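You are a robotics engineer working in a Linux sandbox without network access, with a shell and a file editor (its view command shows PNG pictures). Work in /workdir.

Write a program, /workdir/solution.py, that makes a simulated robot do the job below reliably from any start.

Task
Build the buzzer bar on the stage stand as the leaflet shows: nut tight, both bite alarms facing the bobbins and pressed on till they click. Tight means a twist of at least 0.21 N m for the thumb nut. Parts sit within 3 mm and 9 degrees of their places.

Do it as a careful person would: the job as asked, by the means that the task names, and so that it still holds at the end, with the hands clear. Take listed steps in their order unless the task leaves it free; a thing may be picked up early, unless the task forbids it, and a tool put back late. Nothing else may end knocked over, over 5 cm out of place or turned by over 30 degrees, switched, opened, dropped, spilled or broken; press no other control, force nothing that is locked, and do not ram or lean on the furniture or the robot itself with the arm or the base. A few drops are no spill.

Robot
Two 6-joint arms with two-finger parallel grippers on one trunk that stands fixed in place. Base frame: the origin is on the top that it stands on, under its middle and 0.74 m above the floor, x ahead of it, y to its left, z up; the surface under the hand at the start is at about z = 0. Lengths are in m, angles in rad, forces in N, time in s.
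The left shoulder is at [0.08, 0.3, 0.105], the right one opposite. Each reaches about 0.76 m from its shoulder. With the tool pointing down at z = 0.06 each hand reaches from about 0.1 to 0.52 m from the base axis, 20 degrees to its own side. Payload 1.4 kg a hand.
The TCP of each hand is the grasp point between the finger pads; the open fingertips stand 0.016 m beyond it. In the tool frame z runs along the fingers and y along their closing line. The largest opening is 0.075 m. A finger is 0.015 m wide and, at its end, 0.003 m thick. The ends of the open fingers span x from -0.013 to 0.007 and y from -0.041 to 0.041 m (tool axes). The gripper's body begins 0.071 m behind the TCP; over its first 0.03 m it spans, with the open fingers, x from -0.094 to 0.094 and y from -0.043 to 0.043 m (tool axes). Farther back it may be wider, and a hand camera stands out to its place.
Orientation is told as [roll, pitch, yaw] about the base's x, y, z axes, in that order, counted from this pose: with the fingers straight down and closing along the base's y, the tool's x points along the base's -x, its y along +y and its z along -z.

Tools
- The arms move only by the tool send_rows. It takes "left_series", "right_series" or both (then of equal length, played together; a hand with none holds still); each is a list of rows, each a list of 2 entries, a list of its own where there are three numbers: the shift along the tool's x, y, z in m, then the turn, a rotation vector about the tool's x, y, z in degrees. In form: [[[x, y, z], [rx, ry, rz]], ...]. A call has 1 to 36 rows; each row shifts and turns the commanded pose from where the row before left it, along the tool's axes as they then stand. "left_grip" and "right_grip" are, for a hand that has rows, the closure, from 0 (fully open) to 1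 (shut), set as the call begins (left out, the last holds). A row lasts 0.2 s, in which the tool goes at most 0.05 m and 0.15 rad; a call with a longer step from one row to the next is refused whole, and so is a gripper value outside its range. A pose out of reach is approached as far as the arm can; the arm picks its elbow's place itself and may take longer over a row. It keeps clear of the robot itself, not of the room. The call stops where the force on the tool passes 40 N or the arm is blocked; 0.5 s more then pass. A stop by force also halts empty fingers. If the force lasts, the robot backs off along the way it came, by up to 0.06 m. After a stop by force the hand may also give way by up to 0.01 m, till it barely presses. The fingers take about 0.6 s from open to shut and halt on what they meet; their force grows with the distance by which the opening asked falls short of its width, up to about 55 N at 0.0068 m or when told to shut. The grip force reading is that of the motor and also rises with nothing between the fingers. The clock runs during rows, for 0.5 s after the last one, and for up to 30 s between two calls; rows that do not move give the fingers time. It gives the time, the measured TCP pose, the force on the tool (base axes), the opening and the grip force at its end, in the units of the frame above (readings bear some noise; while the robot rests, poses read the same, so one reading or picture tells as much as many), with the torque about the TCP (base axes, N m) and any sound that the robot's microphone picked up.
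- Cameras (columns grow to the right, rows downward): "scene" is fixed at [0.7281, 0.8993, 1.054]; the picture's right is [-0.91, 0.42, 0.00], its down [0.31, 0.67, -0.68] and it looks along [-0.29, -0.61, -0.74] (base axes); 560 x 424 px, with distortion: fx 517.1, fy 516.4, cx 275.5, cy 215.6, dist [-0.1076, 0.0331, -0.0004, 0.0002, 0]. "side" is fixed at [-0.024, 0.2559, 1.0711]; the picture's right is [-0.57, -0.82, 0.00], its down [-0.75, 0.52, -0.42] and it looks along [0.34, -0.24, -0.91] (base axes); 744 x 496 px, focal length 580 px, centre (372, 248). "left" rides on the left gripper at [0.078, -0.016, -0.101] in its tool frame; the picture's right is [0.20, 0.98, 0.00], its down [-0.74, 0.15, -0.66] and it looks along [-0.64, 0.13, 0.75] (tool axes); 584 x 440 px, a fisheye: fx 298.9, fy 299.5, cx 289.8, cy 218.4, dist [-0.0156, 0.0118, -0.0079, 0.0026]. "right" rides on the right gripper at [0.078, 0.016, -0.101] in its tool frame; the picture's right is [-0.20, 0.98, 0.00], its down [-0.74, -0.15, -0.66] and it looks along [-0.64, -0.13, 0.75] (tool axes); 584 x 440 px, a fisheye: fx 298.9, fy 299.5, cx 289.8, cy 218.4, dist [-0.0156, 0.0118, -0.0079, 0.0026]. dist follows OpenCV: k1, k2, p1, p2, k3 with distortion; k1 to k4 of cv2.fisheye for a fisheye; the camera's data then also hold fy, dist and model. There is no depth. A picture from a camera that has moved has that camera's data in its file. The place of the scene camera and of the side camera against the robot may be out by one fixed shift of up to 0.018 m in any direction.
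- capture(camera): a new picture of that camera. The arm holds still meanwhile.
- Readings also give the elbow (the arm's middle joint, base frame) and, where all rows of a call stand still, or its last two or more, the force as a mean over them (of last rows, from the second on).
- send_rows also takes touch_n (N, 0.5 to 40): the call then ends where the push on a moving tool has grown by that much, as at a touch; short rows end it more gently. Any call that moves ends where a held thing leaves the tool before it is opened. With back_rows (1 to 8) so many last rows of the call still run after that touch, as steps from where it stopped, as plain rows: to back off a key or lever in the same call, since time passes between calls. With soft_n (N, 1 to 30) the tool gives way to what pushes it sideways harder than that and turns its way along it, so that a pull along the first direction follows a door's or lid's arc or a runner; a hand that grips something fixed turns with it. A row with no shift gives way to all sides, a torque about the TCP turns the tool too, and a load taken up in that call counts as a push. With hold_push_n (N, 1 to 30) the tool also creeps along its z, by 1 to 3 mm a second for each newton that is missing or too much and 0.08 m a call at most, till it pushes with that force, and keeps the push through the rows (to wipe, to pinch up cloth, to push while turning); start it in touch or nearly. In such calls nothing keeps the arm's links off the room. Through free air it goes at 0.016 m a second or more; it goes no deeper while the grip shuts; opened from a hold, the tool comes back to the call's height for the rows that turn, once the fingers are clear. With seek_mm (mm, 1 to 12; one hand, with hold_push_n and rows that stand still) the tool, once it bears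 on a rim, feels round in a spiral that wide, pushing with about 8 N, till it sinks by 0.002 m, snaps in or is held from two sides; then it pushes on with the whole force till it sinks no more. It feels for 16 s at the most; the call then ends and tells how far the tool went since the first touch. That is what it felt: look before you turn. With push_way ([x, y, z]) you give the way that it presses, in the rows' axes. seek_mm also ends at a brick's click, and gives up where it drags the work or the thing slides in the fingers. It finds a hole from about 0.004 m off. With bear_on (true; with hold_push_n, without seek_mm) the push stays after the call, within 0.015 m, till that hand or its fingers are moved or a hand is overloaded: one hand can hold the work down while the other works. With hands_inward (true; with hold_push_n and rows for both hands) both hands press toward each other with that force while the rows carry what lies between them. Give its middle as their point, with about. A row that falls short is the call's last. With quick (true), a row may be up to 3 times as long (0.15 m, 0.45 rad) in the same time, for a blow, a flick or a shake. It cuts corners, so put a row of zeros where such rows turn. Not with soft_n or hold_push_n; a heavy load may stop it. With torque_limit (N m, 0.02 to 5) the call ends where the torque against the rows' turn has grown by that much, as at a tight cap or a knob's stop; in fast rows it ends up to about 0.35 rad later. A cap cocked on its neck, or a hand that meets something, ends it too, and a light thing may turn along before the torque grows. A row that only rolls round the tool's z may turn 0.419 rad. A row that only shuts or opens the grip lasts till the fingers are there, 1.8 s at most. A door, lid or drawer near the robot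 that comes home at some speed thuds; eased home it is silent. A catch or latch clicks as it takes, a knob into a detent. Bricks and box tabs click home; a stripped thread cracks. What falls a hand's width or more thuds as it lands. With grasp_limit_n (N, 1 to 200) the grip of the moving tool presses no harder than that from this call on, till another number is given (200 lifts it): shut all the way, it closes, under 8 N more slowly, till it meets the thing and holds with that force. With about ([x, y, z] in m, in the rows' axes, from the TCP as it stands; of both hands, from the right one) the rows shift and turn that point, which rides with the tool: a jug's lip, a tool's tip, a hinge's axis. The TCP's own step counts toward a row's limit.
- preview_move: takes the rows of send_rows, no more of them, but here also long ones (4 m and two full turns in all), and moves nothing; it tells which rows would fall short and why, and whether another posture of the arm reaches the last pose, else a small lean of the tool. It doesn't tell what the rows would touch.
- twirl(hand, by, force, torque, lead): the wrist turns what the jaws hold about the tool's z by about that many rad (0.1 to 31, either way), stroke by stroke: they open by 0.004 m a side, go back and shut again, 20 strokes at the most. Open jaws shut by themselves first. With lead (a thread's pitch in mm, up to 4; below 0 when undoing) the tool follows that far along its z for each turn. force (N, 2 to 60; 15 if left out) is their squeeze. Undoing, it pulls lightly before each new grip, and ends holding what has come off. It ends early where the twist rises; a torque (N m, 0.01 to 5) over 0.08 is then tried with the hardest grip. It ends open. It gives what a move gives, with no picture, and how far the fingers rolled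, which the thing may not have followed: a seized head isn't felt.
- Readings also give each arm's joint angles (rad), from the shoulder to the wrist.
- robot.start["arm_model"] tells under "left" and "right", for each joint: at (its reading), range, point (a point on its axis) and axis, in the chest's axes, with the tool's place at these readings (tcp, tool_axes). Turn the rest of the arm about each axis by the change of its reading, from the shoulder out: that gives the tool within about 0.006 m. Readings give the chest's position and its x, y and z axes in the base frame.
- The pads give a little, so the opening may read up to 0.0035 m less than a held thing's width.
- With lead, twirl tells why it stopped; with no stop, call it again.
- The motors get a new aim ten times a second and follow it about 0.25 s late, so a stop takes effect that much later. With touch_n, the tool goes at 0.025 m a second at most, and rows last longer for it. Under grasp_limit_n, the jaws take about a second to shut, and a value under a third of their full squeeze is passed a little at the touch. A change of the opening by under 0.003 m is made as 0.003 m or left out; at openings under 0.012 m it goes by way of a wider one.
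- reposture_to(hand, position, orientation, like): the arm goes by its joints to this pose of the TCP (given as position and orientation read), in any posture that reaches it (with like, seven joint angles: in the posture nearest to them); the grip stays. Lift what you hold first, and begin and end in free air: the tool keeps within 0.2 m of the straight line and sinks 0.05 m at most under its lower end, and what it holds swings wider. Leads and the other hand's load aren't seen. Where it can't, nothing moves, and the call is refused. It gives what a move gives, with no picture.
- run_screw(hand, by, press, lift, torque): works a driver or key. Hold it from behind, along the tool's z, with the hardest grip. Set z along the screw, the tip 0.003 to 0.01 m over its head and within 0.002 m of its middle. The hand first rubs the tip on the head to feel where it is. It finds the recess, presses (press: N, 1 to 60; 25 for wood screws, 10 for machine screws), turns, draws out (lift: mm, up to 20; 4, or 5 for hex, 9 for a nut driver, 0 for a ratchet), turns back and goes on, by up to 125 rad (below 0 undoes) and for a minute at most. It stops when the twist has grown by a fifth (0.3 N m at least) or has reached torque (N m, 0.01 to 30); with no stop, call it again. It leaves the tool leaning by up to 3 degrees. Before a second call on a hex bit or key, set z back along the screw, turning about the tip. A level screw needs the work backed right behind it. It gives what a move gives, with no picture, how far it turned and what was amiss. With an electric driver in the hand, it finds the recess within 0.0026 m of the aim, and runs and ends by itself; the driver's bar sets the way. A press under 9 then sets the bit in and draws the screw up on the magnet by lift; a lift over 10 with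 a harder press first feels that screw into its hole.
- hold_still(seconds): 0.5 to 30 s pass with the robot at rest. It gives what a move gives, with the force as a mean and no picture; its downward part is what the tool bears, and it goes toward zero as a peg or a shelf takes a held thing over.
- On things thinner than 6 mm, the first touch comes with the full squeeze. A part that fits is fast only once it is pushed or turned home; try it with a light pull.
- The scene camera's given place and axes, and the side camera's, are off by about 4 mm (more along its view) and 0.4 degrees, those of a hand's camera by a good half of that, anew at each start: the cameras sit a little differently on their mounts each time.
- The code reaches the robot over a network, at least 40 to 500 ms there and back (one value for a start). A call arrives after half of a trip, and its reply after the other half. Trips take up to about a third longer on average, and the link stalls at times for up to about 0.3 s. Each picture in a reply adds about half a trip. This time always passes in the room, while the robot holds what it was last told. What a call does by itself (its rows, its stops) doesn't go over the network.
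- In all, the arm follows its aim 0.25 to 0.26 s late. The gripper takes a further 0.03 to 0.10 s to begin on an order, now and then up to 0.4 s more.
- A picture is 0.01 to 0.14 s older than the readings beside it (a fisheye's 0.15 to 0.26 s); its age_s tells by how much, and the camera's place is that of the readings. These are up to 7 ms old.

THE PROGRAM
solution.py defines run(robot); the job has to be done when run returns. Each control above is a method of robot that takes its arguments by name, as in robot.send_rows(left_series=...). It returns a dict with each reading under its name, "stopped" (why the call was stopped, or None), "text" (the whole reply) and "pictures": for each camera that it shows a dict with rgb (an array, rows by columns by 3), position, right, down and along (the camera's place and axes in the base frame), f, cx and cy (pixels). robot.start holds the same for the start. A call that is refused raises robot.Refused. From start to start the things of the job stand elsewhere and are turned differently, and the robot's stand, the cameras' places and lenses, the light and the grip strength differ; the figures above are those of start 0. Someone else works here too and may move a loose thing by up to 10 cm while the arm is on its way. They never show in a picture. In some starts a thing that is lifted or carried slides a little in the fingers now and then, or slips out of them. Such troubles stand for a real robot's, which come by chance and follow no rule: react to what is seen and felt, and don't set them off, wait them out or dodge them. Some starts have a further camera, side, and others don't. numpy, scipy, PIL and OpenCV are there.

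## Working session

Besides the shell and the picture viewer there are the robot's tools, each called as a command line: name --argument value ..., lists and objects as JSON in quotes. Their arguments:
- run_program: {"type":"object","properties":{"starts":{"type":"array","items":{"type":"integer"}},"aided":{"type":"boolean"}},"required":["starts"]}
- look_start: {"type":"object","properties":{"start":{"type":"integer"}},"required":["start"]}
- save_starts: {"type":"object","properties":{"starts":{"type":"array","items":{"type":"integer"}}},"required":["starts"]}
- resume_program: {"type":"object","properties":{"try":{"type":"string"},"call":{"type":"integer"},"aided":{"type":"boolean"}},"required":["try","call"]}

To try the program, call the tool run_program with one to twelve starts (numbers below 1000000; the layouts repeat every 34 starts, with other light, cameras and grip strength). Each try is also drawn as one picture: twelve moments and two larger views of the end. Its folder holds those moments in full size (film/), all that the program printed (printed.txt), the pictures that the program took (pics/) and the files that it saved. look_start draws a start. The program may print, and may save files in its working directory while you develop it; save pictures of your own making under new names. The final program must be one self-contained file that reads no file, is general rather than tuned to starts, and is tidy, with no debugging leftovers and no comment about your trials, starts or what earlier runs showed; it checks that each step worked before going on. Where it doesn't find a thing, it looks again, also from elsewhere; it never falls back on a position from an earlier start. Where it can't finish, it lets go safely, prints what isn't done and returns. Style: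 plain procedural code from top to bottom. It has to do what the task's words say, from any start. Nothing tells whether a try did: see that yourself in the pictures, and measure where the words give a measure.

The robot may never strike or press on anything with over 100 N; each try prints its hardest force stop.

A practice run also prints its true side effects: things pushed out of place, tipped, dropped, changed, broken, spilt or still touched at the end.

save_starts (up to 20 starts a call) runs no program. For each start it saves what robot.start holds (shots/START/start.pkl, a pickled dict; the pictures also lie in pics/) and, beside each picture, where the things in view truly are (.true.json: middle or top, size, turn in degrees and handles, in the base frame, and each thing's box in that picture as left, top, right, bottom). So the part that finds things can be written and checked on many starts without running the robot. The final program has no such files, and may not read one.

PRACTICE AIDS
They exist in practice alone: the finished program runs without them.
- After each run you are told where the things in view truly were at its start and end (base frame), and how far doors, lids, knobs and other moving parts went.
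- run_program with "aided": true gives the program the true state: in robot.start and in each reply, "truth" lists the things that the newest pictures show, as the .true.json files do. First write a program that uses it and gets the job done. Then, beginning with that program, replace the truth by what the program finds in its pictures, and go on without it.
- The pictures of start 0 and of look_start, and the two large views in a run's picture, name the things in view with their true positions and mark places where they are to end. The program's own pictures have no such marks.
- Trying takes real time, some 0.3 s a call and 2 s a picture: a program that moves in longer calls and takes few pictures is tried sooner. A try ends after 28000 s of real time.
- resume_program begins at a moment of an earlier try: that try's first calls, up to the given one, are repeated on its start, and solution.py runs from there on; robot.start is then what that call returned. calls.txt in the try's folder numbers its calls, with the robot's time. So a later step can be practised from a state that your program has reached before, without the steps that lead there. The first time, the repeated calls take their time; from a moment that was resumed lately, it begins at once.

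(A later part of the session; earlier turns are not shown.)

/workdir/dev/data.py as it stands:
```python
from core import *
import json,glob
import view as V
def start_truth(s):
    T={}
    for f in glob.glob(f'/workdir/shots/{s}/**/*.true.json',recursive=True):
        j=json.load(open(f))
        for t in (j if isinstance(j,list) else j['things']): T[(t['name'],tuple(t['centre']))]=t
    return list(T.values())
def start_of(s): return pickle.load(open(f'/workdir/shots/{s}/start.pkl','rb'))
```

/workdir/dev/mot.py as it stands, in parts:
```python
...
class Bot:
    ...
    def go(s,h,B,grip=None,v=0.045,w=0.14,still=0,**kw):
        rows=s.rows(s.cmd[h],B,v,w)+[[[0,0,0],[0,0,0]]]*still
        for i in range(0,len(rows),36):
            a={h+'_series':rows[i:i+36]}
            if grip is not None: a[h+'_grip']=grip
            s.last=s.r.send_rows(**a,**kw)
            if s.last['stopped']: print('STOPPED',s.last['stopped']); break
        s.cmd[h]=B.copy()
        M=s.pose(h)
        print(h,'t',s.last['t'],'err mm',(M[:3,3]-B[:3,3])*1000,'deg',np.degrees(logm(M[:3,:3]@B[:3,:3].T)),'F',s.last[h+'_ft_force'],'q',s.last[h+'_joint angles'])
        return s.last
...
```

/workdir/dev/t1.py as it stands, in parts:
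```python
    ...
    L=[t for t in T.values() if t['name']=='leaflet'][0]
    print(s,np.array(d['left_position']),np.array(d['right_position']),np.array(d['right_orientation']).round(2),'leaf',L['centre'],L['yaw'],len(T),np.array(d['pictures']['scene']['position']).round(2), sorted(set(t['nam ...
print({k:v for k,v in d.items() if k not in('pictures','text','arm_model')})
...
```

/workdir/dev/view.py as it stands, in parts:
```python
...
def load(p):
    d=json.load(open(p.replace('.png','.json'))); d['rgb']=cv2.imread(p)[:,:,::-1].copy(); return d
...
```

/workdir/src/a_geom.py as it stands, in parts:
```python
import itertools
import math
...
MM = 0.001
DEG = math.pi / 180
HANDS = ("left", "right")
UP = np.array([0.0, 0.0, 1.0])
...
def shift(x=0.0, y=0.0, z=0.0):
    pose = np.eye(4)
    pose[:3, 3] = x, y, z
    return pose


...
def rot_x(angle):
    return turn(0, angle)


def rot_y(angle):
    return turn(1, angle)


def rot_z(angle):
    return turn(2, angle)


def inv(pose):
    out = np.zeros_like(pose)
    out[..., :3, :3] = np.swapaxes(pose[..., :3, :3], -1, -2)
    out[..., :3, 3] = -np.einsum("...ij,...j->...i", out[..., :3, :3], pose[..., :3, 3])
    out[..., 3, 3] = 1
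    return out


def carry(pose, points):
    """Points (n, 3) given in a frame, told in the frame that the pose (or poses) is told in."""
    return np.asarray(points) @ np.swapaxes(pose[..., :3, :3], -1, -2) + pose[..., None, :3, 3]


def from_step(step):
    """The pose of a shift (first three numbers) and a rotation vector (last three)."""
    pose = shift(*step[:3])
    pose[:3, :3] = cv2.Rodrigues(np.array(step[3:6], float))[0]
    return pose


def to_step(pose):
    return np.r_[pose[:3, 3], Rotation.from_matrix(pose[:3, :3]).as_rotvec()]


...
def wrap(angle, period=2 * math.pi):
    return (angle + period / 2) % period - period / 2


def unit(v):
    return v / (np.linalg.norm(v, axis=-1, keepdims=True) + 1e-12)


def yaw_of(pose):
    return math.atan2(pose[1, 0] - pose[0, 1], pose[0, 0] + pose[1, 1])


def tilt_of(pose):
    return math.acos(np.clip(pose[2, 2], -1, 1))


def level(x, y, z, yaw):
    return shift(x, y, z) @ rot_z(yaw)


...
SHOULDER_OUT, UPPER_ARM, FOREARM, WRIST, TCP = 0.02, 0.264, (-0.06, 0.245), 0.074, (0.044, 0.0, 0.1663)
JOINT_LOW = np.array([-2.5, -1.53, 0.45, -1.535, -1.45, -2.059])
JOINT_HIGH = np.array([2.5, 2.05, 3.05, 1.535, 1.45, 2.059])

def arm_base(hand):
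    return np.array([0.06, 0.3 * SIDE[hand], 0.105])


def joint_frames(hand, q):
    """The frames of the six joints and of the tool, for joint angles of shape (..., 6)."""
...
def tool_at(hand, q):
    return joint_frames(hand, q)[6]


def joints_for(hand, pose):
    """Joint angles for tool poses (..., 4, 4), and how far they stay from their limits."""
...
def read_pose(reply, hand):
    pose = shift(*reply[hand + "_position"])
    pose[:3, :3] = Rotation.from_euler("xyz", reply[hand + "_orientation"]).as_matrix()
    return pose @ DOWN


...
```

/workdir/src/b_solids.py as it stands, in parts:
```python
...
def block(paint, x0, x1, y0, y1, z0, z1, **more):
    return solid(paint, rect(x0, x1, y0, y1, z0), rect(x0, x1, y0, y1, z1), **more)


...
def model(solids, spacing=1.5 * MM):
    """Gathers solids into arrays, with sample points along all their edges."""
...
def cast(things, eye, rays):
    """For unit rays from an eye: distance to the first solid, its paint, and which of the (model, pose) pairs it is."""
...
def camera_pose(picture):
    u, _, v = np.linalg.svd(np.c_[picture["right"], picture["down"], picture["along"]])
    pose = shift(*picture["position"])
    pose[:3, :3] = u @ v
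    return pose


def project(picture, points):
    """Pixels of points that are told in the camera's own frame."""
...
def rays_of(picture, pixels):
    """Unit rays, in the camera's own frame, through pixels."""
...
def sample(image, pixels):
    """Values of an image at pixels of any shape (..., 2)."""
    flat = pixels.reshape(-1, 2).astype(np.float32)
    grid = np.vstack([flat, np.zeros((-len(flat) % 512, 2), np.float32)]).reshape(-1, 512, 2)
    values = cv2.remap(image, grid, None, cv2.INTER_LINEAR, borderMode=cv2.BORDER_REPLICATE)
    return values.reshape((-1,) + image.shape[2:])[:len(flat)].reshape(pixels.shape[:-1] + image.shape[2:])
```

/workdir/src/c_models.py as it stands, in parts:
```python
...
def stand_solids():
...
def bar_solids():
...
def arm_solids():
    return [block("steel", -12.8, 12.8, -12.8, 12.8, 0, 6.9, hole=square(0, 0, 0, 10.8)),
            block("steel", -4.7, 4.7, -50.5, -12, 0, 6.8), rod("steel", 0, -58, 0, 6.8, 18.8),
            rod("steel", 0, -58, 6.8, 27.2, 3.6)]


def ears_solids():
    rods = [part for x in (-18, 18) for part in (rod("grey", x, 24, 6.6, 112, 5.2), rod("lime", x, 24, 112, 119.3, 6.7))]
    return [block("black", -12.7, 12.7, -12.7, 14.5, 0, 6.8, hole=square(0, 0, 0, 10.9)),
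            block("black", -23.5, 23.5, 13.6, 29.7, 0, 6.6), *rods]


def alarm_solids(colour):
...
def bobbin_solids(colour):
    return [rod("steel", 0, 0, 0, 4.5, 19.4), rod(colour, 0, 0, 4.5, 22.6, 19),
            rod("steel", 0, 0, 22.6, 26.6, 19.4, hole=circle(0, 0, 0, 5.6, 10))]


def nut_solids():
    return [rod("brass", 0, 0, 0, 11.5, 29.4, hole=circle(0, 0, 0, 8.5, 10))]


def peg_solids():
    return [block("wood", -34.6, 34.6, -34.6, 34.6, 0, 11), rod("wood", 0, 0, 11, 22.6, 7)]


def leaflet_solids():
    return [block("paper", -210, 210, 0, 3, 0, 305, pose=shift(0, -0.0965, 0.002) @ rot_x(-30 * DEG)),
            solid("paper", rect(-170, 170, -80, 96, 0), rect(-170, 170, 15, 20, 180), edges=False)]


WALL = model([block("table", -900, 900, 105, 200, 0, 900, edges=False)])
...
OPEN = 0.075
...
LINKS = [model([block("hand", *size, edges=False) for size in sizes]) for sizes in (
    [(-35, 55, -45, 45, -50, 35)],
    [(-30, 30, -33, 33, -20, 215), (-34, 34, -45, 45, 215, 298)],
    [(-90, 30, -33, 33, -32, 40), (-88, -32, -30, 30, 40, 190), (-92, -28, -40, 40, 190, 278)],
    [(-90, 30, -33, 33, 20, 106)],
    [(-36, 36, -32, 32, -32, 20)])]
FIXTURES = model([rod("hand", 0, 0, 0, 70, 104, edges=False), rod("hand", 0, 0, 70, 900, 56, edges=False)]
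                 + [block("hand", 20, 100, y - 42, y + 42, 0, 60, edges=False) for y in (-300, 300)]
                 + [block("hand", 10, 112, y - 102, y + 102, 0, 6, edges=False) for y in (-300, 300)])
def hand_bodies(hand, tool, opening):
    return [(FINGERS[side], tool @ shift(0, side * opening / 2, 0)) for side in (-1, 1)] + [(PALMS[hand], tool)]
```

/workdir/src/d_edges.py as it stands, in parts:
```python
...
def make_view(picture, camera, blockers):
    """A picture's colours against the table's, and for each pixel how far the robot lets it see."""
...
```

```bash
cd /workdir; cat >> src/c_models.py <<'E'


# ---------------------------------------------------------------- the set as the leaflet shows it

def lying(shape, tilt):
    """The pose in which a shape, tilted like this, rests on the table."""
    return shift(0, 0, -carry(tilt, shape["points"])[:, 2].min()) @ tilt


def kind(solids, tilts=(), turns=1, spacing=1.5 * MM, play=1.0):
    """A sort of thing: its shape, the ways it can lie, and how many turns about z leave it the same."""
    shape = model(solids, spacing)
    return dict(shape=shape, turns=turns, rests=[np.eye(4)] + [lying(shape, tilt) for tilt in tilts], play=play)


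KINDS = {
    "leaflet": kind(leaflet_solids(), spacing=8 * MM),
    "stand": kind(stand_solids(), turns=2),
    "red alarm": kind(alarm_solids("red"), [rot_x(81 * DEG)]),
    "blue alarm": kind(alarm_solids("blue"), [rot_x(81 * DEG)]),
    "bar": kind(bar_solids()),
    "peg block": kind(peg_solids(), turns=4),
    "ears": kind(ears_solids()),
    "nut": kind(nut_solids(), turns=24),
    "red bobbin": kind(bobbin_solids("red"), turns=24),
    "blue bobbin": kind(bobbin_solids("blue"), turns=24),
    "arm": kind(arm_solids()),
}
PAIRS = ("peg block", "ears", "arm")
E
cat > src/e_world.py <<'E'


# ---------------------------------------------------------------- what is known: one Kalman filter for arms and things
# An arm's errors: joint offsets, its base, its tool, its camera, a wobble that changes as it moves, and sag.

OFFSET, BASE, TOOL, LENS, WOBBLE, SAG = (slice(k, k + 6) for k in range(0, 36, 6))
WOBBLE_SPREAD = np.r_[[0.6 * MM] * 3, [0.15 * DEG] * 3]
ARM_SPREAD = np.r_[np.array([0.7, 1.0, 1.0, 4.0, 3.0, 2.0]) * DEG, np.array([14, 14, 9]) * MM, [0.6 * DEG] * 3,
                   [1.5 * MM] * 3, [0.4 * DEG] * 3, [2.5 * MM] * 3, [0.5 * DEG] * 3, WOBBLE_SPREAD,
                   np.array([0.001, 0.3, 0.3, 0.5, 0.5, 0.001]) * DEG]


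def new_world(robot):
    names = [name for name in KINDS for _ in range(2 if name in PAIRS else 1)]
    size = len(ARM_SPREAD)
    things = [dict(KINDS[name], name=name, pose=None, holder=None, seat=None, sure=False, rest=0, sights=0,
                   at=slice(2 * size + 6 * k, 2 * size + 6 * k + 6)) for k, name in enumerate(names)]
    arms = {}
    for k, hand in enumerate(HANDS):
        read = read_pose(robot.start, hand)
        arms[hand] = dict(hand=hand, error=np.zeros(size), at=slice(k * size, (k + 1) * size), aim=read, read=read,
                          q=joints_for(hand, read)[0], opening=robot.start[hand + "_grip_width"], load=None,
                          mount=inv(read) @ camera_pose(robot.start["pictures"][hand]))
    return dict(robot=robot, rng=np.random.default_rng(1), arms=arms, things=things, reply=robot.start,
                cov=np.diag(np.r_[ARM_SPREAD, ARM_SPREAD, np.zeros(6 * len(things))] ** 2))


def named(world, name):
    return [thing for thing in world["things"] if thing["name"] == name]


def true_joints(q, error):
    lean = np.cumsum(q[..., 1:4], -1)
    loads = np.stack([0 * q[..., 0], np.sin(lean[..., 0]), np.sin(lean[..., 1]), np.sin(lean[..., 2]),
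                      np.sin(q[..., 4]), 0 * q[..., 0]], -1)
    return q + error[OFFSET] + error[SAG] * loads


def true_ends(hand, error):
    """What the errors put before and after the arm's own kinematics."""
    base = shift(*arm_base(hand))
    return base @ from_step(error[BASE]) @ inv(base), from_step(error[TOOL] + error[WOBBLE])


def frames_of(arm, q, error=None):
    """Where the links and the tool truly are when the joints read q."""
    error = arm["error"] if error is None else error
    before, after = true_ends(arm["hand"], error)
    frames = [before @ frame for frame in joint_frames(arm["hand"], true_joints(q, error))]
    return frames[:6] + [frames[6] @ after]


def tool_of(arm, error=None):
    return frames_of(arm, arm["q"], error)[6]


def lens_of(arm, error=None):
    return arm["mount"] @ from_step((arm["error"] if error is None else error)[LENS])


def camera_of(arm, error=None):
    return tool_of(arm, error) @ lens_of(arm, error)


def joints_to(arm, tools):
    """The joint readings that truly put the tool at these poses, and how far they stay from their limits."""
    before, after = true_ends(arm["hand"], arm["error"])
    q = joints_for(arm["hand"], inv(before) @ tools @ inv(after))[0]
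    q = 2 * q - true_joints(2 * q - true_joints(q, arm["error"]), arm["error"]) - (true_joints(q, arm["error"]) - q)
    return q, np.minimum(q - JOINT_LOW, JOINT_HIGH - q).min(-1)


def pose_of(world, thing):
    return tool_of(world["arms"][thing["holder"]]) @ thing["pose"] if thing["holder"] else thing["pose"]


def adjoint(pose):
    """Turns a small step told in a pose's own frame into the same motion told in the outer frame."""
    axes = pose[:3, :3]
    return np.block([[axes, np.cross(pose[:3, 3], axes.T).T], [np.zeros((3, 3)), axes]])


def arm_twist(world, arm, frame_of):
    """How a frame on an arm moves (6 rows) with each of the filter's numbers."""
    twist, back = np.zeros((6, len(world["cov"]))), inv(frame_of(arm))
    change = np.array([frame_of(arm, arm["error"] + 1e-6 * e) @ back for e in np.eye(len(ARM_SPREAD))]) / 1e-6
    twist[:, arm["at"]] = np.c_[change[:, :3, 3], change[:, 2, 1], change[:, 0, 2], change[:, 1, 0]].T
    return twist


def twist_of(world, thing):
    twist = np.zeros((6, len(world["cov"])))
    if thing["holder"]:
        twist = arm_twist(world, world["arms"][thing["holder"]], tool_of)
    twist[:, thing["at"]] = adjoint(pose_of(world, thing))
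    return twist


def put(world, thing, pose, spread, axes, follows=None, holder=None):
    """Sets a thing's pose, in the room or in a hand. It shares the doubt of what it follows, and has a spread
    of its own along and about the axes of a given frame."""
    cov, at = world["cov"], thing["at"]
    rows = np.zeros((6, len(cov))) if follows is None else adjoint(inv(pose)) @ follows
    shared = rows @ cov
    cov[at], cov[:, at] = shared, shared.T
    cov[at, at] = shared @ rows.T
    thing.update(pose=pose, holder=holder, sure=True)
    loosen(world, thing, spread, axes)


def loosen(world, thing, spread, axes):
    root = adjoint(inv(thing["pose"]) @ axes) * spread
    world["cov"][thing["at"], thing["at"]] += root @ root.T


def doubt_of(world, thing):
    """How far, roughly, a thing's place may be off."""
    return math.sqrt(np.trace(world["cov"][thing["at"], thing["at"]][:3, :3]))


def learn(world, rows, facts, pull):
    """The filter's update, from what was learnt about some combinations (rows) of its numbers."""
    cov = world["cov"]
    shared = cov @ rows.T
    gain = shared @ np.linalg.inv(np.eye(len(rows)) + facts @ rows @ shared)
    change = gain @ pull
    cov -= gain @ facts @ shared.T
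    cov[:] = (cov + cov.T) / 2
    for arm in world["arms"].values():
        arm["error"] = arm["error"] + change[arm["at"]]
    for thing in world["things"]:
        if thing["pose"] is not None:
            thing["pose"] = thing["pose"] @ from_step(change[thing["at"]])


def note_pose(world, arm, read):
    """Takes in a new reading of the tool's pose. The farther the arm went, the less is left of its old wobble."""
    q = joints_for(arm["hand"], read)[0]
    travel = np.abs(q - arm["q"]).max()
    keep = math.exp(-travel / 0.4 - min(travel / 0.03, 0.15))
    at = np.arange(len(world["cov"]))[arm["at"]][WOBBLE]
    world["cov"][at] *= keep
    world["cov"][:, at] *= keep
    world["cov"][at, at] += (1 - keep ** 2) * WOBBLE_SPREAD ** 2
    arm["error"][WOBBLE] *= keep
    arm.update(read=read, q=q)


def arm_bodies(arm, q=None, opening=None):
    frames = frames_of(arm, arm["q"] if q is None else q)
    return list(zip(LINKS, frames)) + hand_bodies(arm["hand"], frames[6], arm["opening"] if opening is None else opening)
E
cat > src/f_motion.py <<'E'


# ---------------------------------------------------------------- keeping clear

FAR = 0.05
WIDE = 0.02


def hulls(bodies):
    """The hulls of (shape, pose, padding) triples, gathered in one frame."""
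    corners, walls, pads = [], [], []
    for shape, pose, pad in bodies:
        corners.append(carry(pose, shape["corners"]))
        walls.append((shape["walls"] * [1, 1, 1, -1]) @ inv(pose))
        pads.append(np.full(len(shape["radius"]), pad))
    return dict(corners=np.vstack(corners), walls=np.vstack(walls), pads=np.concatenate(pads))


def gaps(shape, poses, scene):
    """For each pose of a shape, a lower bound on its distance from the hulls of a scene, up to FAR."""
    walls, least = scene["walls"], np.full(len(poses), FAR)
    middles = carry(poses, shape["middle"]).astype(np.float32)
    heights = (middles.reshape(-1, 3) @ walls[:, k, :3].T.astype(np.float32) + walls[:, k, 3].astype(np.float32)
               for k in range(6))
    apart = functools.reduce(np.maximum, heights).reshape(len(poses), -1, len(walls))
    which, own, other = np.nonzero(apart < shape["radius"][:, None] + scene["pads"] + FAR)
    planes = walls[other] @ poses[which]
    first = (planes[..., :3] @ shape["corners"][own].transpose(0, 2, 1)).min(2) + planes[..., 3]
    planes = (shape["walls"][own] * [1, 1, 1, -1]) @ inv(poses)[which]
    second = (planes[..., :3] @ scene["corners"][other].transpose(0, 2, 1)).min(2) + planes[..., 3]
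    np.minimum.at(least, which, np.maximum(first.max(1), second.max(1)) - scene["pads"][other])
    return least


def heights(shape, poses):
    return (poses[:, 2, :3] @ shape["points"].T).min(1) + poses[:, 2, 3]


OWN_ARM = hulls([(LINKS[1], np.eye(4), 0.01), (LINKS[0], np.eye(4), 0.01)])
UNSEEN = {"leaflet": model([block("table", 330, 900, -700, 600, 0, 270, edges=False)]),
          "ears": model([block("table", 0, 900, -700, 700, 0, 120, edges=False)])}


def scene_for(world, arm, without=(), other_arm=True):
    """All that an arm has to keep clear of, with room left for the tall things that are not found yet."""
    bodies = [(FIXTURES, np.eye(4), 0.008)]
    for thing in world["things"]:
        if thing["pose"] is None:
            bodies += [(UNSEEN[thing["name"]], np.eye(4), 0.0)] if thing["name"] in UNSEEN else []
        elif thing["name"] == "leaflet":
            bodies += [(shape, thing["pose"], 0.008) for shape in (thing["shape"], WALL)]
        elif thing["holder"] != arm["hand"] and not any(thing is other for other in without):
            bodies.append((thing["shape"], pose_of(world, thing), 0.0))
    for other in world["arms"].values():
        if other is not arm and other_arm:
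            bodies += [(shape, pose, 0.025) for shape, pose in arm_bodies(other)]
    return hulls(bodies)


def room(arm, q, scene, opening=None, load=None):
    """How much room is left round the arm, and round a (shape, pose) that it carries, at joint readings (n, 6)."""
    bodies = arm_bodies(arm, q, opening)
    upper_arm, tool = inv(bodies[1][1]), bodies[-1][1]
    least = [gaps(shape, poses, scene) - 0.008 for shape, poses in bodies[2:5]]
    for shape, poses in bodies[5:] + ([(load[0], tool @ load[1])] if load else []):
        least += [gaps(shape, poses, scene), heights(shape, poses) + 0.002, gaps(shape, upper_arm @ poses, OWN_ARM)]
    return np.min(least + [heights(*bodies[3])], axis=0)


def load_of(arm):
    return (arm["load"]["shape"], arm["load"]["pose"]) if arm["load"] else None


def travel(arm, q):
    """How far the hand has swept at each of a row of joint readings."""
    points = carry(tool_at(arm["hand"], q), [[0, 0, 0.02], [0.09, 0, -0.1], [-0.1, 0, -0.07]])
    return np.r_[0, np.cumsum(np.linalg.norm(np.diff(points, axis=0), axis=2).max(1))]


def through(arm, corners):
    """Joint readings at small steps along straight lines through the corners."""
    legs = [np.linspace(a, b, 2 + int(travel(arm, np.linspace(a, b, 6))[-1] / 0.012))[1:] for a, b in zip(corners, corners[1:])]
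    return np.vstack([corners[0]] + legs)


def route(world, arm, goal, scene, opening):
    """A free way through the joints' space, with the room at each of its points; None if none is found."""
    rng, ends = world["rng"], np.array([arm["q"], goal])
    spare = room(arm, ends, scene, opening, load_of(arm))
    tools = frames_of(arm, ends)[6]
    for attempt in range(150):
        corners, wild = list(ends), min(attempt / 50, 1)
        if attempt:
            lifts = rng.normal(size=(2, 3)) * [0.05, 0.05, 0] * wild + np.outer(rng.uniform(0.3, 1, 2), UP) * (0.07 + 0.25 * wild)
            vias = joints_to(arm, np.array([shift(*lift) @ tool for lift, tool in zip(lifts, tools)]))[0]
            vias = np.clip(vias + rng.normal(size=(2, 6)) * 0.15 * wild ** 2, JOINT_LOW + 0.05, JOINT_HIGH - 0.05)
            corners[1:1] = [vias, vias[:1], vias[1:], vias][attempt % 4]
        way = through(arm, corners)
        gone = travel(arm, way)
        needed = np.minimum(spare[0] + 0.2 * np.maximum(gone - 0.02, 0), spare[1] + 0.2 * np.maximum(gone[-1] - gone - 0.02, 0))
        needed = np.minimum(needed - 0.002, WIDE * (1 - attempt / 300))
        if (room(arm, way[::4], scene, opening, load_of(arm)) >= needed[::4]).all():
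            left = room(arm, way, scene, opening, load_of(arm))
            if (left >= needed).all():
                return way, left
    return None


# ---------------------------------------------------------------- moving

STILL = [[0, 0, 0], [0, 0, 0]]


def take_reply(world, reply):
    world["reply"] = reply
    for hand, arm in world["arms"].items():
        note_pose(world, arm, read_pose(reply, hand))
        arm["opening"] = reply[hand + "_grip_width"]
    return reply


def halted(reply):
    return bool(reply["stopped"]) or any("out of reach" in key for key in reply)


def send(world, arm, aims, opening=None, rest=1, **more):
    """Commands the tool through these poses, as they are read. Tells whether it went all the way."""
    rows = []
    for aim in aims:
        step = to_step(inv(arm["aim"]) @ aim)
        for left in range(1 + int(max(np.linalg.norm(step[:3]) / 0.049, np.linalg.norm(step[3:]) / 0.147)), 0, -1):
            step = to_step(inv(arm["aim"]) @ aim) / left
            rows.append([step[:3].tolist(), np.degrees(step[3:]).tolist()])
            arm["aim"] = arm["aim"] @ from_step(step)
    rows += [STILL] * rest
    if opening is not None:
        more[arm["hand"] + "_grip"] = float(np.clip(1 - opening / OPEN, 0, 1))
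    for first in range(0, len(rows), 36):
        reply = take_reply(world, world["robot"].send_rows(**{arm["hand"] + "_series": rows[first:first + 36]}, **more))
        if halted(reply):
            arm["aim"] = arm["read"]
            return False
    return True


def follow(world, arm, way, left, opening=None):
    """Sends a way in rows that are the shorter, the less room there is."""
    tools = tool_at(arm["hand"], way)
    turns = Rotation.from_matrix((inv(tools[:-1]) @ tools[1:])[:, :3, :3]).magnitude()
    shares = np.max([np.linalg.norm(np.diff(tools[:, :3, 3], axis=0), axis=1) / 0.047, turns / 0.14,
                     np.diff(travel(arm, way)) / (0.014 + np.maximum(left[1:], 0))], axis=0)
    time = np.r_[0, np.cumsum(shares)]
    ticks = np.linspace(0, time[-1], 2 + int(time[-1]))[1:]
    q = np.stack([np.interp(ticks, time, column) for column in way.T], -1)
    return send(world, arm, tool_at(arm["hand"], q), opening, rest=2)


def go(world, arm, goal, opening=None):
    """Moves an arm to joint readings through free air, and sets its opening on the way."""
    widest = None if opening is None else max(opening, arm["opening"])
    found = route(world, arm, goal, scene_for(world, arm), widest)
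    return found is not None and follow(world, arm, *found, opening)
E
sed -i 's/^import itertools/import functools\nimport itertools/; s/JOINT_LOW = np.array(\[-2.5, -1.53,/JOINT_LOW = np.array([-2.2, -0.75,/; s/JOINT_HIGH = np.array(\[2.5,/JOINT_HIGH = np.array([2.2,/' src/a_geom.py
python - <<'E'
s=open('/workdir/src/e_world.py').read()
s=s.replace('''    q = joints_for(arm["hand"], inv(before) @ tools @ inv(after))[0]
    q = 2 * q - true_joints(2 * q - true_joints(q, arm["error"]), arm["error"]) - (true_joints(q, arm["error"]) - q)
''','''    q = wanted = joints_for(arm["hand"], inv(before) @ tools @ inv(after))[0]
    for _ in range(2):
        q = q + wanted - true_joints(q, arm["error"])
''')
open('/workdir/src/e_world.py','w').write(s)
E
cat dev/core.py; python - <<'E'
import sys; sys.path.insert(0,'/workdir/dev')
from data import *
d=start_of(0); print(d['arm_model']['left'])
E
```

```text
import glob as _g,pickle,sys,time,json
for _f in sorted(_g.glob('/workdir/src/[a-x]_*.py')): exec(compile(open(_f).read(),_f,'exec'))
np.set_printoptions(precision=3,suppress=True,linewidth=170)
{'at': [0.00384, 0.43459, 0.0, 1.26728, 1.4378, 1.56748, 0.00576], 'range': [[-2.58309, 3.01942], [-1.53589, 2.05949], [0.0, 0.0], [0.03491, 3.05433], [-1.53589, 1.53589], [0.03491, 3.10669], [-2.05949, 2.05949]], 'point': [[0.06, 0.3, -0.0409], [0.08, 0.2999, 0.0], [0.08, 0.2999, 0.0], [0.1912, 0.2995, 0.2395], [0.4419, 0.2985, 0.2669], [0.4815, 0.2984, 0.193], [0.4421, 0.2984, 0.1576]], 'axis': [[0.0, 0.0, -1.0], [0.0039, 1.0, 0.0], [0.0, 0.0, 0.0], [0.0039, 1.0, 0.0], [0.0039, 1.0, 0.0], [1.0, -0.0039, 0.0019], [-0.0019, 0.0033, 1.0]], 'slides': [False, False, False, False, False, False, False], 'tcp': [0.3984, 0.2979, 0.0265], 'tool_axes': [[-1.0, -0.0018, -0.0019], [-0.0018, 1.0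, -0.0033], [0.0019, -0.0033, -1.0]]}
```

```bash
cd /workdir; cat > src/g_look.py <<'E'


# ---------------------------------------------------------------- choosing where to look from

CELLS = np.array([(x, y, 0.01) for x in np.arange(0, 0.75, 0.035) for y in np.arange(-0.56, 0.65, 0.035)])


def robot_bodies(world):
    return [(FIXTURES, np.eye(4))] + [body for arm in world["arms"].values() for body in arm_bodies(arm)]


def view_from(world, arm, picture):
    """Prepares a hand camera's picture that was taken where the arm now stands."""
    note_pose(world, arm, camera_pose(picture) @ inv(arm["mount"]))
    camera = camera_of(arm)
    view = make_view(picture, camera, robot_bodies(world))
    view.update(arm=arm, twist=arm_twist(world, arm, camera_of))
    return view


def snap(world, arm):
    return view_from(world, arm, world["robot"].capture(camera=arm["hand"])["pictures"][arm["hand"]])


def sight_mask(world, arm):
    """Where in its pictures a hand camera sees past its own open fingers."""
    if "mask" not in arm:
        picture = world["robot"].start["pictures"][arm["hand"]]
        free = make_view(picture, arm["mount"], hand_bodies(arm["hand"], np.eye(4), OPEN))["free"]
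        arm.update(picture=picture, mask=cv2.erode(np.float32(free > 1), np.ones((25, 25))))
    return arm["picture"], arm["mask"]


def sharpness(world, arm, cameras, points, enough):
    """How well each camera pose shows each point, from 0 to 1; nearer than a certain distance adds nothing."""
    picture, mask = sight_mask(world, arm)
    at = carry(inv(cameras), points).astype(np.float32)
    distance = np.linalg.norm(at, axis=-1)
    steep = np.clip((cameras[:, None, 2, 3] - points[:, 2]) / distance / 0.65, 0, 1)
    return sample(mask, project(picture, at)) * np.minimum(enough / distance, 1) ** 2 * steep


def unhidden(world, arm, camera, points):
    """Which of the points no other thing hides from a camera."""
    bodies = [(t["shape"], pose_of(world, t)) for t in world["things"] if t["pose"] is not None and not t["holder"]]
    bodies += [body for other in world["arms"].values() if other is not arm for body in arm_bodies(other)]
    toward = points - camera[:3, 3]
    return cast(bodies + [(FIXTURES, np.eye(4))], camera[:3, 3], unit(toward))[0] > np.linalg.norm(toward, axis=1) - 0.05


def viewpoints(world, arm, points, worth, distances, count=1500):
    """Random joint readings from which a hand camera sees some of the points."""
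    rng = world["rng"]
    picture, mask = sight_mask(world, arm)
    targets = points[rng.choice(len(points), count, p=worth / worth.sum())]
    toward = targets - arm_base(arm["hand"])
    tools = (rot_z(np.arctan2(toward[:, 1], toward[:, 0])) @ rot_y(math.pi - rng.uniform(-0.2, 1.0, count))
             @ rot_x(rng.normal(0, 0.35, count)) @ rot_z(rng.uniform(-2, 2, count)))
    cameras = tools @ lens_of(arm)
    pixels = np.argwhere(mask[:, 120:-120] > 0)[:, ::-1] + [120.0, 0]
    rays = rays_of(picture, pixels[rng.integers(len(pixels), size=count)]) * rng.uniform(*distances, (count, 1))
    tools[:, :3, 3] = targets - np.einsum("nij,nj->ni", cameras[:, :3, :3], rays) - cameras[:, :3, 3]
    q, margin = joints_to(arm, tools)
    return q[margin > 0.08]


def go_look(world, arms, points, gain, distances):
    """Takes one of the arms to where it sees best. The gain tells what a view of the points, as sharp as given, is worth."""
    offers = []
    for arm in arms:
        q = viewpoints(world, arm, points, gain(np.ones(len(points))) + 1e-9, distances)
        if len(q):
            cameras = frames_of(arm, q)[6] @ lens_of(arm)
            sharp = sharpness(world, arm, cameras, points, distances[0])
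            effort = 1 + 0.1 * np.abs(q - arm["q"]).max(1)
            best = np.argsort(-gain(sharp).sum(1) / effort)[:200]
            best = best[room(arm, q[best], scene_for(world, arm), OPEN) > WIDE][:8]
            offers += [(gain(sharp[k] * unhidden(world, arm, cameras[k], points)).sum() / effort[k], arm, q[k]) for k in best]
    for worth, arm, q in sorted(offers, key=lambda offer: -offer[0])[:4]:
        if worth > 0 and go(world, arm, q, OPEN):
            return arm
    return None


def rise(world, arm):
    """Lifts a hand straight up from where it stands at the start, and draws it in high above the things."""
    tool = tool_at(arm["hand"], arm["q"])
    swing = rot_z(arm["q"][0])
    lean = [shift(*tool[:3, 3] + UP * up) @ swing @ rot_y(-pitch) @ inv(swing) @ shift(*-tool[:3, 3]) @ tool
            for up, pitch in ((0.03, 0.08), (0.07, 0.25), (0.13, 0.45))]
    corners = [arm["q"], *joints_for(arm["hand"], np.array(lean))[0]]
    corners += [np.r_[arm["q"][0], PARKED[1:]], parked(arm)]
    way = through(arm, corners)
    return follow(world, arm, way, np.full(len(way), 0.03), OPEN)


PARKED = np.array([0.25, -0.5, 1.65, 1.4, 0.0, 0.0])


def parked(arm):
    return PARKED * [-SIDE[arm["hand"]], 1, 1, 1, 1, 1]
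E
cat > dev/aid.py <<'E'
# helpers that use the practice truth
from core import *
NAME={'buzzer bar':'bar','bobbin arm':'arm','snag ears':'ears','red bobbin':'red bobbin','blue bobbin':'blue bobbin','thumb nut':'nut','red bite alarm':'red alarm','blue bite alarm':'blue alarm','peg block':'peg block','leaflet':'leaflet'}
def true_pose(t):
    k=NAME[t['name']]; m=KINDS[k]['shape']
    if k=='leaflet': return level(*t['centre'][:2],0,t['yaw']*DEG)
    P=shift(*t['centre'])@rot_z(t['yaw']*DEG)@rot_x(t['tilt']*DEG)@shift(*-m['centre'])
    if t['tilt']==0 and t['foot_top_z'][0]<0.001: P[2,3]=0
    return P
def truths(truth): return [(NAME[t['name']],true_pose(t)) for t in truth if t['name'] in NAME]
def layout(s):
    from data import start_truth
    out=[]
    for n,P in truths(start_truth(s%34)):
        if not any(n==m and np.linalg.norm(P[:3,3]-Q[:3,3])<0.01 for m,Q in out): out.append((n,P))
    return out
E
cd dev; cat > t6.py <<'E'
from aid import *
for s in range(34):
    T=layout(s); pg=[P for n,P in T if n=='peg block']
    mid=(pg[0][:2,3]+pg[1][:2,3])/2
    print(s,mid,round(np.linalg.norm(pg[0][:2,3]-pg[1][:2,3]),3),[round(yaw_of(p)/DEG) for p in pg],'far',round(max(np.linalg.norm(P[:2,3]-mid) for n,P in T if n!='leaflet'),2),'reach',round(max(min(np.linalg.norm(P[:2,3]-arm_base(h)[:2]) for h in HANDS) for n,P in T if n!='leaflet'),2),round(min(min(np.linalg.norm(P[:2,3]-arm_base(h)[:2]) for h in HANDS) for n,P in T if n!='leaflet'),2),[(n,round(tilt_of(P)/DEG)) for n,P in T if abs(tilt_of(P)/DEG-(81 if 'alarm' in n else 0))>2])
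E
python t6.py
```

```text
0 [0.39 0.  ] 0.58 [-90, -90] far 0.42 reach 0.47 0.19 []
1 [0.39 0.  ] 0.58 [-90, -90] far 0.38 reach 0.53 0.2 []
2 [0.347 0.148] 0.581 [-135, -135] far 0.45 reach 0.58 0.11 []
3 [ 0.382 -0.034] 0.583 [-135, -144] far 0.39 reach 0.6 0.13 [('blue alarm', 94)]
4 [ 0.398 -0.073] 0.525 [-100, -90] far 0.37 reach 0.51 0.2 [('blue alarm', 67)]
5 [0.34 0.25] 0.58 [-90, -90] far 0.31 reach 0.44 0.13 []
6 [0.417 0.148] 0.581 [-135, -135] far 0.33 reach 0.58 0.16 []
7 [0.324 0.074] 0.619 [-135, -136] far 0.44 reach 0.58 0.12 []
8 [0.276 0.078] 0.58 [-135, -135] far 0.36 reach 0.44 0.13 []
9 [0.347 0.007] 0.581 [-135, -135] far 0.36 reach 0.63 0.13 []
10 [0.468 0.061] 0.54 [-98, -135] far 0.36 reach 0.57 0.2 []
11 [0.39 0.  ] 0.58 [-90, -90] far 0.42 reach 0.58 0.13 []
12 [ 0.338 -0.135] 0.53 [-71, -98] far 0.39 reach 0.47 0.18 []
13 [ 0.432 -0.005] 0.595 [-90, -117] far 0.41 reach 0.46 0.18 [('blue alarm', 89)]
14 [0.417 0.148] 0.581 [-135, -135] far 0.35 reach 0.58 0.22 []
15 [0.417 0.078] 0.58 [-135, -135] far 0.38 reach 0.59 0.22 [('blue alarm', 98)]
16 [0.382 0.042] 0.58 [-135, -135] far 0.39 reach 0.55 0.14 []
17 [0.382 0.042] 0.58 [-135, -135] far 0.38 reach 0.53 0.18 []
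18 [0.39 0.  ] 0.58 [-90, -90] far 0.29 reach 0.55 0.28 []
19 [0.347 0.148] 0.581 [-135, -135] far 0.39 reach 0.51 0.2 []
20 [0.382 0.042] 0.58 [-135, -135] far 0.3 reach 0.54 0.18 [('blue alarm', 95)]
21 [0.39 0.  ] 0.58 [-90, -90] far 0.4 reach 0.52 0.25 []
22 [0.39 0.  ] 0.58 [-90, -90] far 0.39 reach 0.45 0.23 []
23 [0.417 0.078] 0.58 [-135, -135] far 0.41 reach 0.56 0.16 []
24 [0.417 0.078] 0.58 [-135, -135] far 0.37 reach 0.6 0.14 []
25 [0.382 0.113] 0.58 [-135, -135] far 0.4 reach 0.58 0.13 []
26 [ 0.4   -0.011] 0.602 [-90, -115] far 0.31 reach 0.43 0.18 []
27 [0.385 0.004] 0.572 [-90, -90] far 0.4 reach 0.47 0.21 [('blue alarm', 102)]
28 [0.417 0.078] 0.58 [-135, -135] far 0.29 reach 0.56 0.23 [('red alarm', 85)]
29 [0.39 0.  ] 0.58 [-90, -90] far 0.35 reach 0.54 0.17 [('blue alarm', 96)]
30 [ 0.395 -0.03 ] 0.519 [-90, -80] far 0.39 reach 0.48 0.16 [('red alarm', 102), ('blue alarm', 92)]
31 [0.262 0.02 ] 0.597 [-135, -149] far 0.34 reach 0.56 0.14 []Traceback (most recent call last):
  File "/workdir/dev/t6.py", line 4, in <module>
    mid=(pg[0][:2,3]+pg[1][:2,3])/2
                     ~~^^^
IndexError: list index out of range
```

```bash
cd /workdir/dev; cat > t6.py <<'E'
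from aid import *
R=[]
for s in range(34):
    for n,P in layout(s):
        if n in('leaflet','peg block'): continue
        c=carry(P,[KINDS[n]['shape']['centre']])[0]
        h=min(HANDS,key=lambda h:np.linalg.norm(c[:2]-arm_base(h)[:2])); d=c[:2]-arm_base(h)[:2]; r=np.linalg.norm(d)
        if r>0.47 or r<0.17: R.append((n,round(r,2),s,h[0],round(wrap(math.atan2(P[1,0],P[0,0])-math.atan2(d[1],d[0]))/DEG)))
for k in KINDS: print(k,[(float(r[1]),*r[2:]) for r in sorted(R) if r[0]==k])
for z in (0.02,0.06,0.11,0.16):
  print(z,[ (p,max([0]+[round(float(r),2) for r in np.arange(0.2,0.8,0.01) for roll in (0,1.57) if joints_for('left',shift(0.06+r,0.3,z)@rot_y(-p*DEG)@DOWN@rot_z(roll))[1]>0.06])) for p in (-20,-10,0,10,20,30,40,50)])
E
python t6.py
```

```text
leaflet []
stand []
red alarm [(0.17, 0, 'l', -32), (0.5, 20, 'l', 157), (0.52, 14, 'l', -152), (0.53, 29, 'l', -6), (0.55, 6, 'l', -136), (0.55, 7, 'l', 6), (0.55, 9, 'l', -165), (0.57, 3, 'l', -125), (0.58, 24, 'l', -152), (0.61, 32, 'l', 73)]
blue alarm [(0.14, 6, 'l', -165), (0.15, 11, 'r', 134), (0.52, 18, 'r', -62)]
bar [(0.56, 10, 'l', -126)]
peg block []
ears [(0.12, 2, 'l', -160), (0.12, 25, 'r', 55), (0.13, 31, 'l', 87), (0.14, 16, 'r', 17), (0.15, 24, 'l', -82), (0.47, 1, 'l', -90), (0.47, 12, 'r', -39), (0.48, 6, 'l', -84), (0.5, 23, 'l', 98), (0.5, 33, 'l', -57), (0.51, 28, 'l', 82), (0.58, 14, 'l', 156), (0.63, 9, 'l', -113)]
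nut [(0.17, 29, 'r', -27), (0.49, 33, 'r', -166), (0.5, 17, 'r', -13), (0.51, 4, 'r', -176), (0.53, 1, 'l', -129), (0.54, 32, 'l', -170), (0.59, 15, 'l', -54)]
red bobbin [(0.1, 32, 'l', -116), (0.13, 2, 'l', -145), (0.47, 0, 'l', -139), (0.51, 19, 'l', 68), (0.58, 7, 'l', 168), (0.58, 25, 'l', -103)]
blue bobbin [(0.14, 9, 'l', -101), (0.16, 23, 'r', -85), (0.47, 0, 'l', 102), (0.48, 30, 'r', -96), (0.51, 17, 'l', -19)]
arm [(0.11, 5, 'l', -135), (0.13, 8, 'l', -174), (0.14, 7, 'l', 114), (0.14, 8, 'l', -23), (0.15, 31, 'r', -118), (0.16, 23, 'l', -34), (0.48, 13, 'r', 145), (0.48, 29, 'r', 116), (0.49, 14, 'l', -133), (0.5, 2, 'l', 7), (0.5, 18, 'l', 108), (0.5, 24, 'l', 25), (0.51, 7, 'l', -172), (0.51, 15, 'l', 124), (0.52, 16, 'r', -103), (0.52, 20, 'l', -139), (0.53, 21, 'l', 173), (0.58, 2, 'l', -15), (0.58, 31, 'l', 125), (0.59, 11, 'r', 175)]
0.02 [(-20, 0.36), (-10, 0.43), (0, 0.5), (10, 0.54), (20, 0.59), (30, 0.63), (40, 0.67), (50, 0.7)]
0.06 [(-20, 0.3), (-10, 0.4), (0, 0.47), (10, 0.53), (20, 0.57), (30, 0.62), (40, 0.66), (50, 0.7)]
0.11 [(-20, 0), (-10, 0.31), (0, 0.42), (10, 0.5), (20, 0.55), (30, 0.6), (40, 0.64), (50, 0.68)]
0.16 [(-20, 0), (-10, 0), (0, 0.31), (10, 0.45), (20, 0.52), (30, 0.57), (40, 0.62), (50, 0.66)]
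```

```bash
cd /workdir; cat > solution.py <<'E'
import sys; sys.path.insert(0,'/workdir/dev')
from aid import *
def run(robot):
    world=new_world(robot); log=[]
    L=[P for n,P in layout(int(__import__('os').getcwd().split('start')[-1])) if n=='leaflet'][0]
    def keep(arm):
        view=snap(world,arm)
        log.append(dict(hand=arm['hand'],pic=view['picture'],reads={h:a['read'] for h,a in world['arms'].items()},reply={k:v for k,v in world['reply'].items() if k not in('text','pictures','truth','arm_model')},aim=arm['aim']))
    for arm in world['arms'].values():
        print('rise',rise(world,arm)); keep(arm)
    put(world,named(world,'leaflet')[0],L,np.zeros(6),L)
    rel=carry(inv(L),CELLS)
    prior=(rel[:,1]<-0.11)*(np.min([np.linalg.norm(CELLS[:,:2]-arm_base(h)[:2],axis=1) for h in HANDS],0)<0.66)*(np.linalg.norm(CELLS[:,:2]-[0.36,0.05],axis=1)<0.52)
    seen=np.zeros(len(CELLS))
    for k in range(9):
        t0=time.time()
        arm=go_look(world,world['arms'].values(),CELLS,lambda s:np.maximum(s-seen,0)*prior,(0.27,0.42))
        if arm is None: print('no view',world['reply']['stopped']); continue
        keep(arm); C=camera_of(arm)
        seen=np.maximum(seen,sharpness(world,arm,C[None],CELLS,0.27)[0]*unhidden(world,arm,C,CELLS))
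        print(k,arm['hand'],arm['q'],C[:3,3],(seen[prior]>0.2).mean().round(2),(seen[prior]>0.4).mean().round(2),round(time.time()-t0,1))
    pickle.dump((robot.start,log),open('survey.pkl','wb'))
E
cat > dev/fake.py <<'E'
# kinematic stand-in for the robot, for checking the planner offline
from aid import *
from data import start_of
class Fake:
    class Refused(Exception): pass
    def __init__(s,n):
        s.start=start_of(n%34); s.pose={h:read_pose(s.start,h) for h in HANDS}; s.open={h:0.075 for h in HANDS}; s.rows=0; s.calls=0
        s.mount={h:inv(s.pose[h])@camera_pose(s.start['pictures'][h]) for h in HANDS}
    def reply(s):
        r=dict(stopped=None,text='')
        for h in HANDS:
            r[h+'_position']=s.pose[h][:3,3].copy(); r[h+'_orientation']=Rotation.from_matrix((s.pose[h]@inv(DOWN))[:3,:3]).as_euler('xyz'); r[h+'_grip_width']=s.open[h]; r[h+'_ft_force']=np.zeros(3)
        return r
    def send_rows(s,**k):
        s.calls+=1
        for h in HANDS:
            for a,b in k.get(h+'_series',[]):
                assert np.linalg.norm(a)<=0.05 and np.linalg.norm(np.radians(b))<=0.15
                s.pose[h]=s.pose[h]@from_step(np.r_[a,np.radians(b)]); s.rows+=1
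                if joints_for(h,s.pose[h])[1]<0: print('LIMIT',h,joints_for(h,s.pose[h])[0])
            if h+'_grip' in k: s.open[h]=0.075*(1-k[h+'_grip'])
        return s.reply()
    def capture(s,camera):
        C=s.pose[camera]@s.mount[camera]
        return dict(pictures={camera:dict(s.start['pictures'][camera],position=C[:3,3],right=C[:3,0],down=C[:3,1],along=C[:3,2])})
E
mkdir -p /tmp/x_start9 && cd /tmp/x_start9 && python -c "
import sys; sys.path[:0]=['/workdir','/workdir/dev']
import solution,fake
r=fake.Fake(9); solution.run(r); print(r.calls,r.rows)
"
```

```text
rise True
rise True
0 left [-0.353 -0.092  1.787  1.379  0.496 -0.382] [0.167 0.17  0.286] 0.33 0.23 0.2
1 left [ 0.249  0.367  1.172  1.435 -0.042 -0.534] [0.354 0.299 0.261] 0.52 0.42 0.1
2 left [-0.233  0.24   1.559  1.165  0.523 -1.823] [0.412 0.08  0.3  ] 0.71 0.56 0.1
3 right [ 0.041 -0.206  1.915  1.388 -0.313  0.8  ] [ 0.204 -0.18   0.28 ] 0.76 0.66 0.1
4 right [ 0.942 -0.38   2.027  1.317 -0.252  1.175] [ 0.048 -0.094  0.28 ] 0.82 0.74 0.1
5 left [-0.126  0.136  1.488  1.399 -0.148 -1.346] [0.354 0.149 0.255] 0.93 0.81 0.1
6 left [ 1.123 -0.413  2.001  1.387 -0.031 -1.367] [0.245 0.405 0.259] 0.94 0.85 0.1
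7 left [ 0.198  0.425  1.205  0.969 -0.045 -0.139] [0.407 0.339 0.208] 0.96 0.89 0.1
8 right [ 1.159  0.431  1.253  1.289 -0.968 -0.027] [ 0.115 -0.021  0.258] 0.97 0.93 0.2
11 122
```

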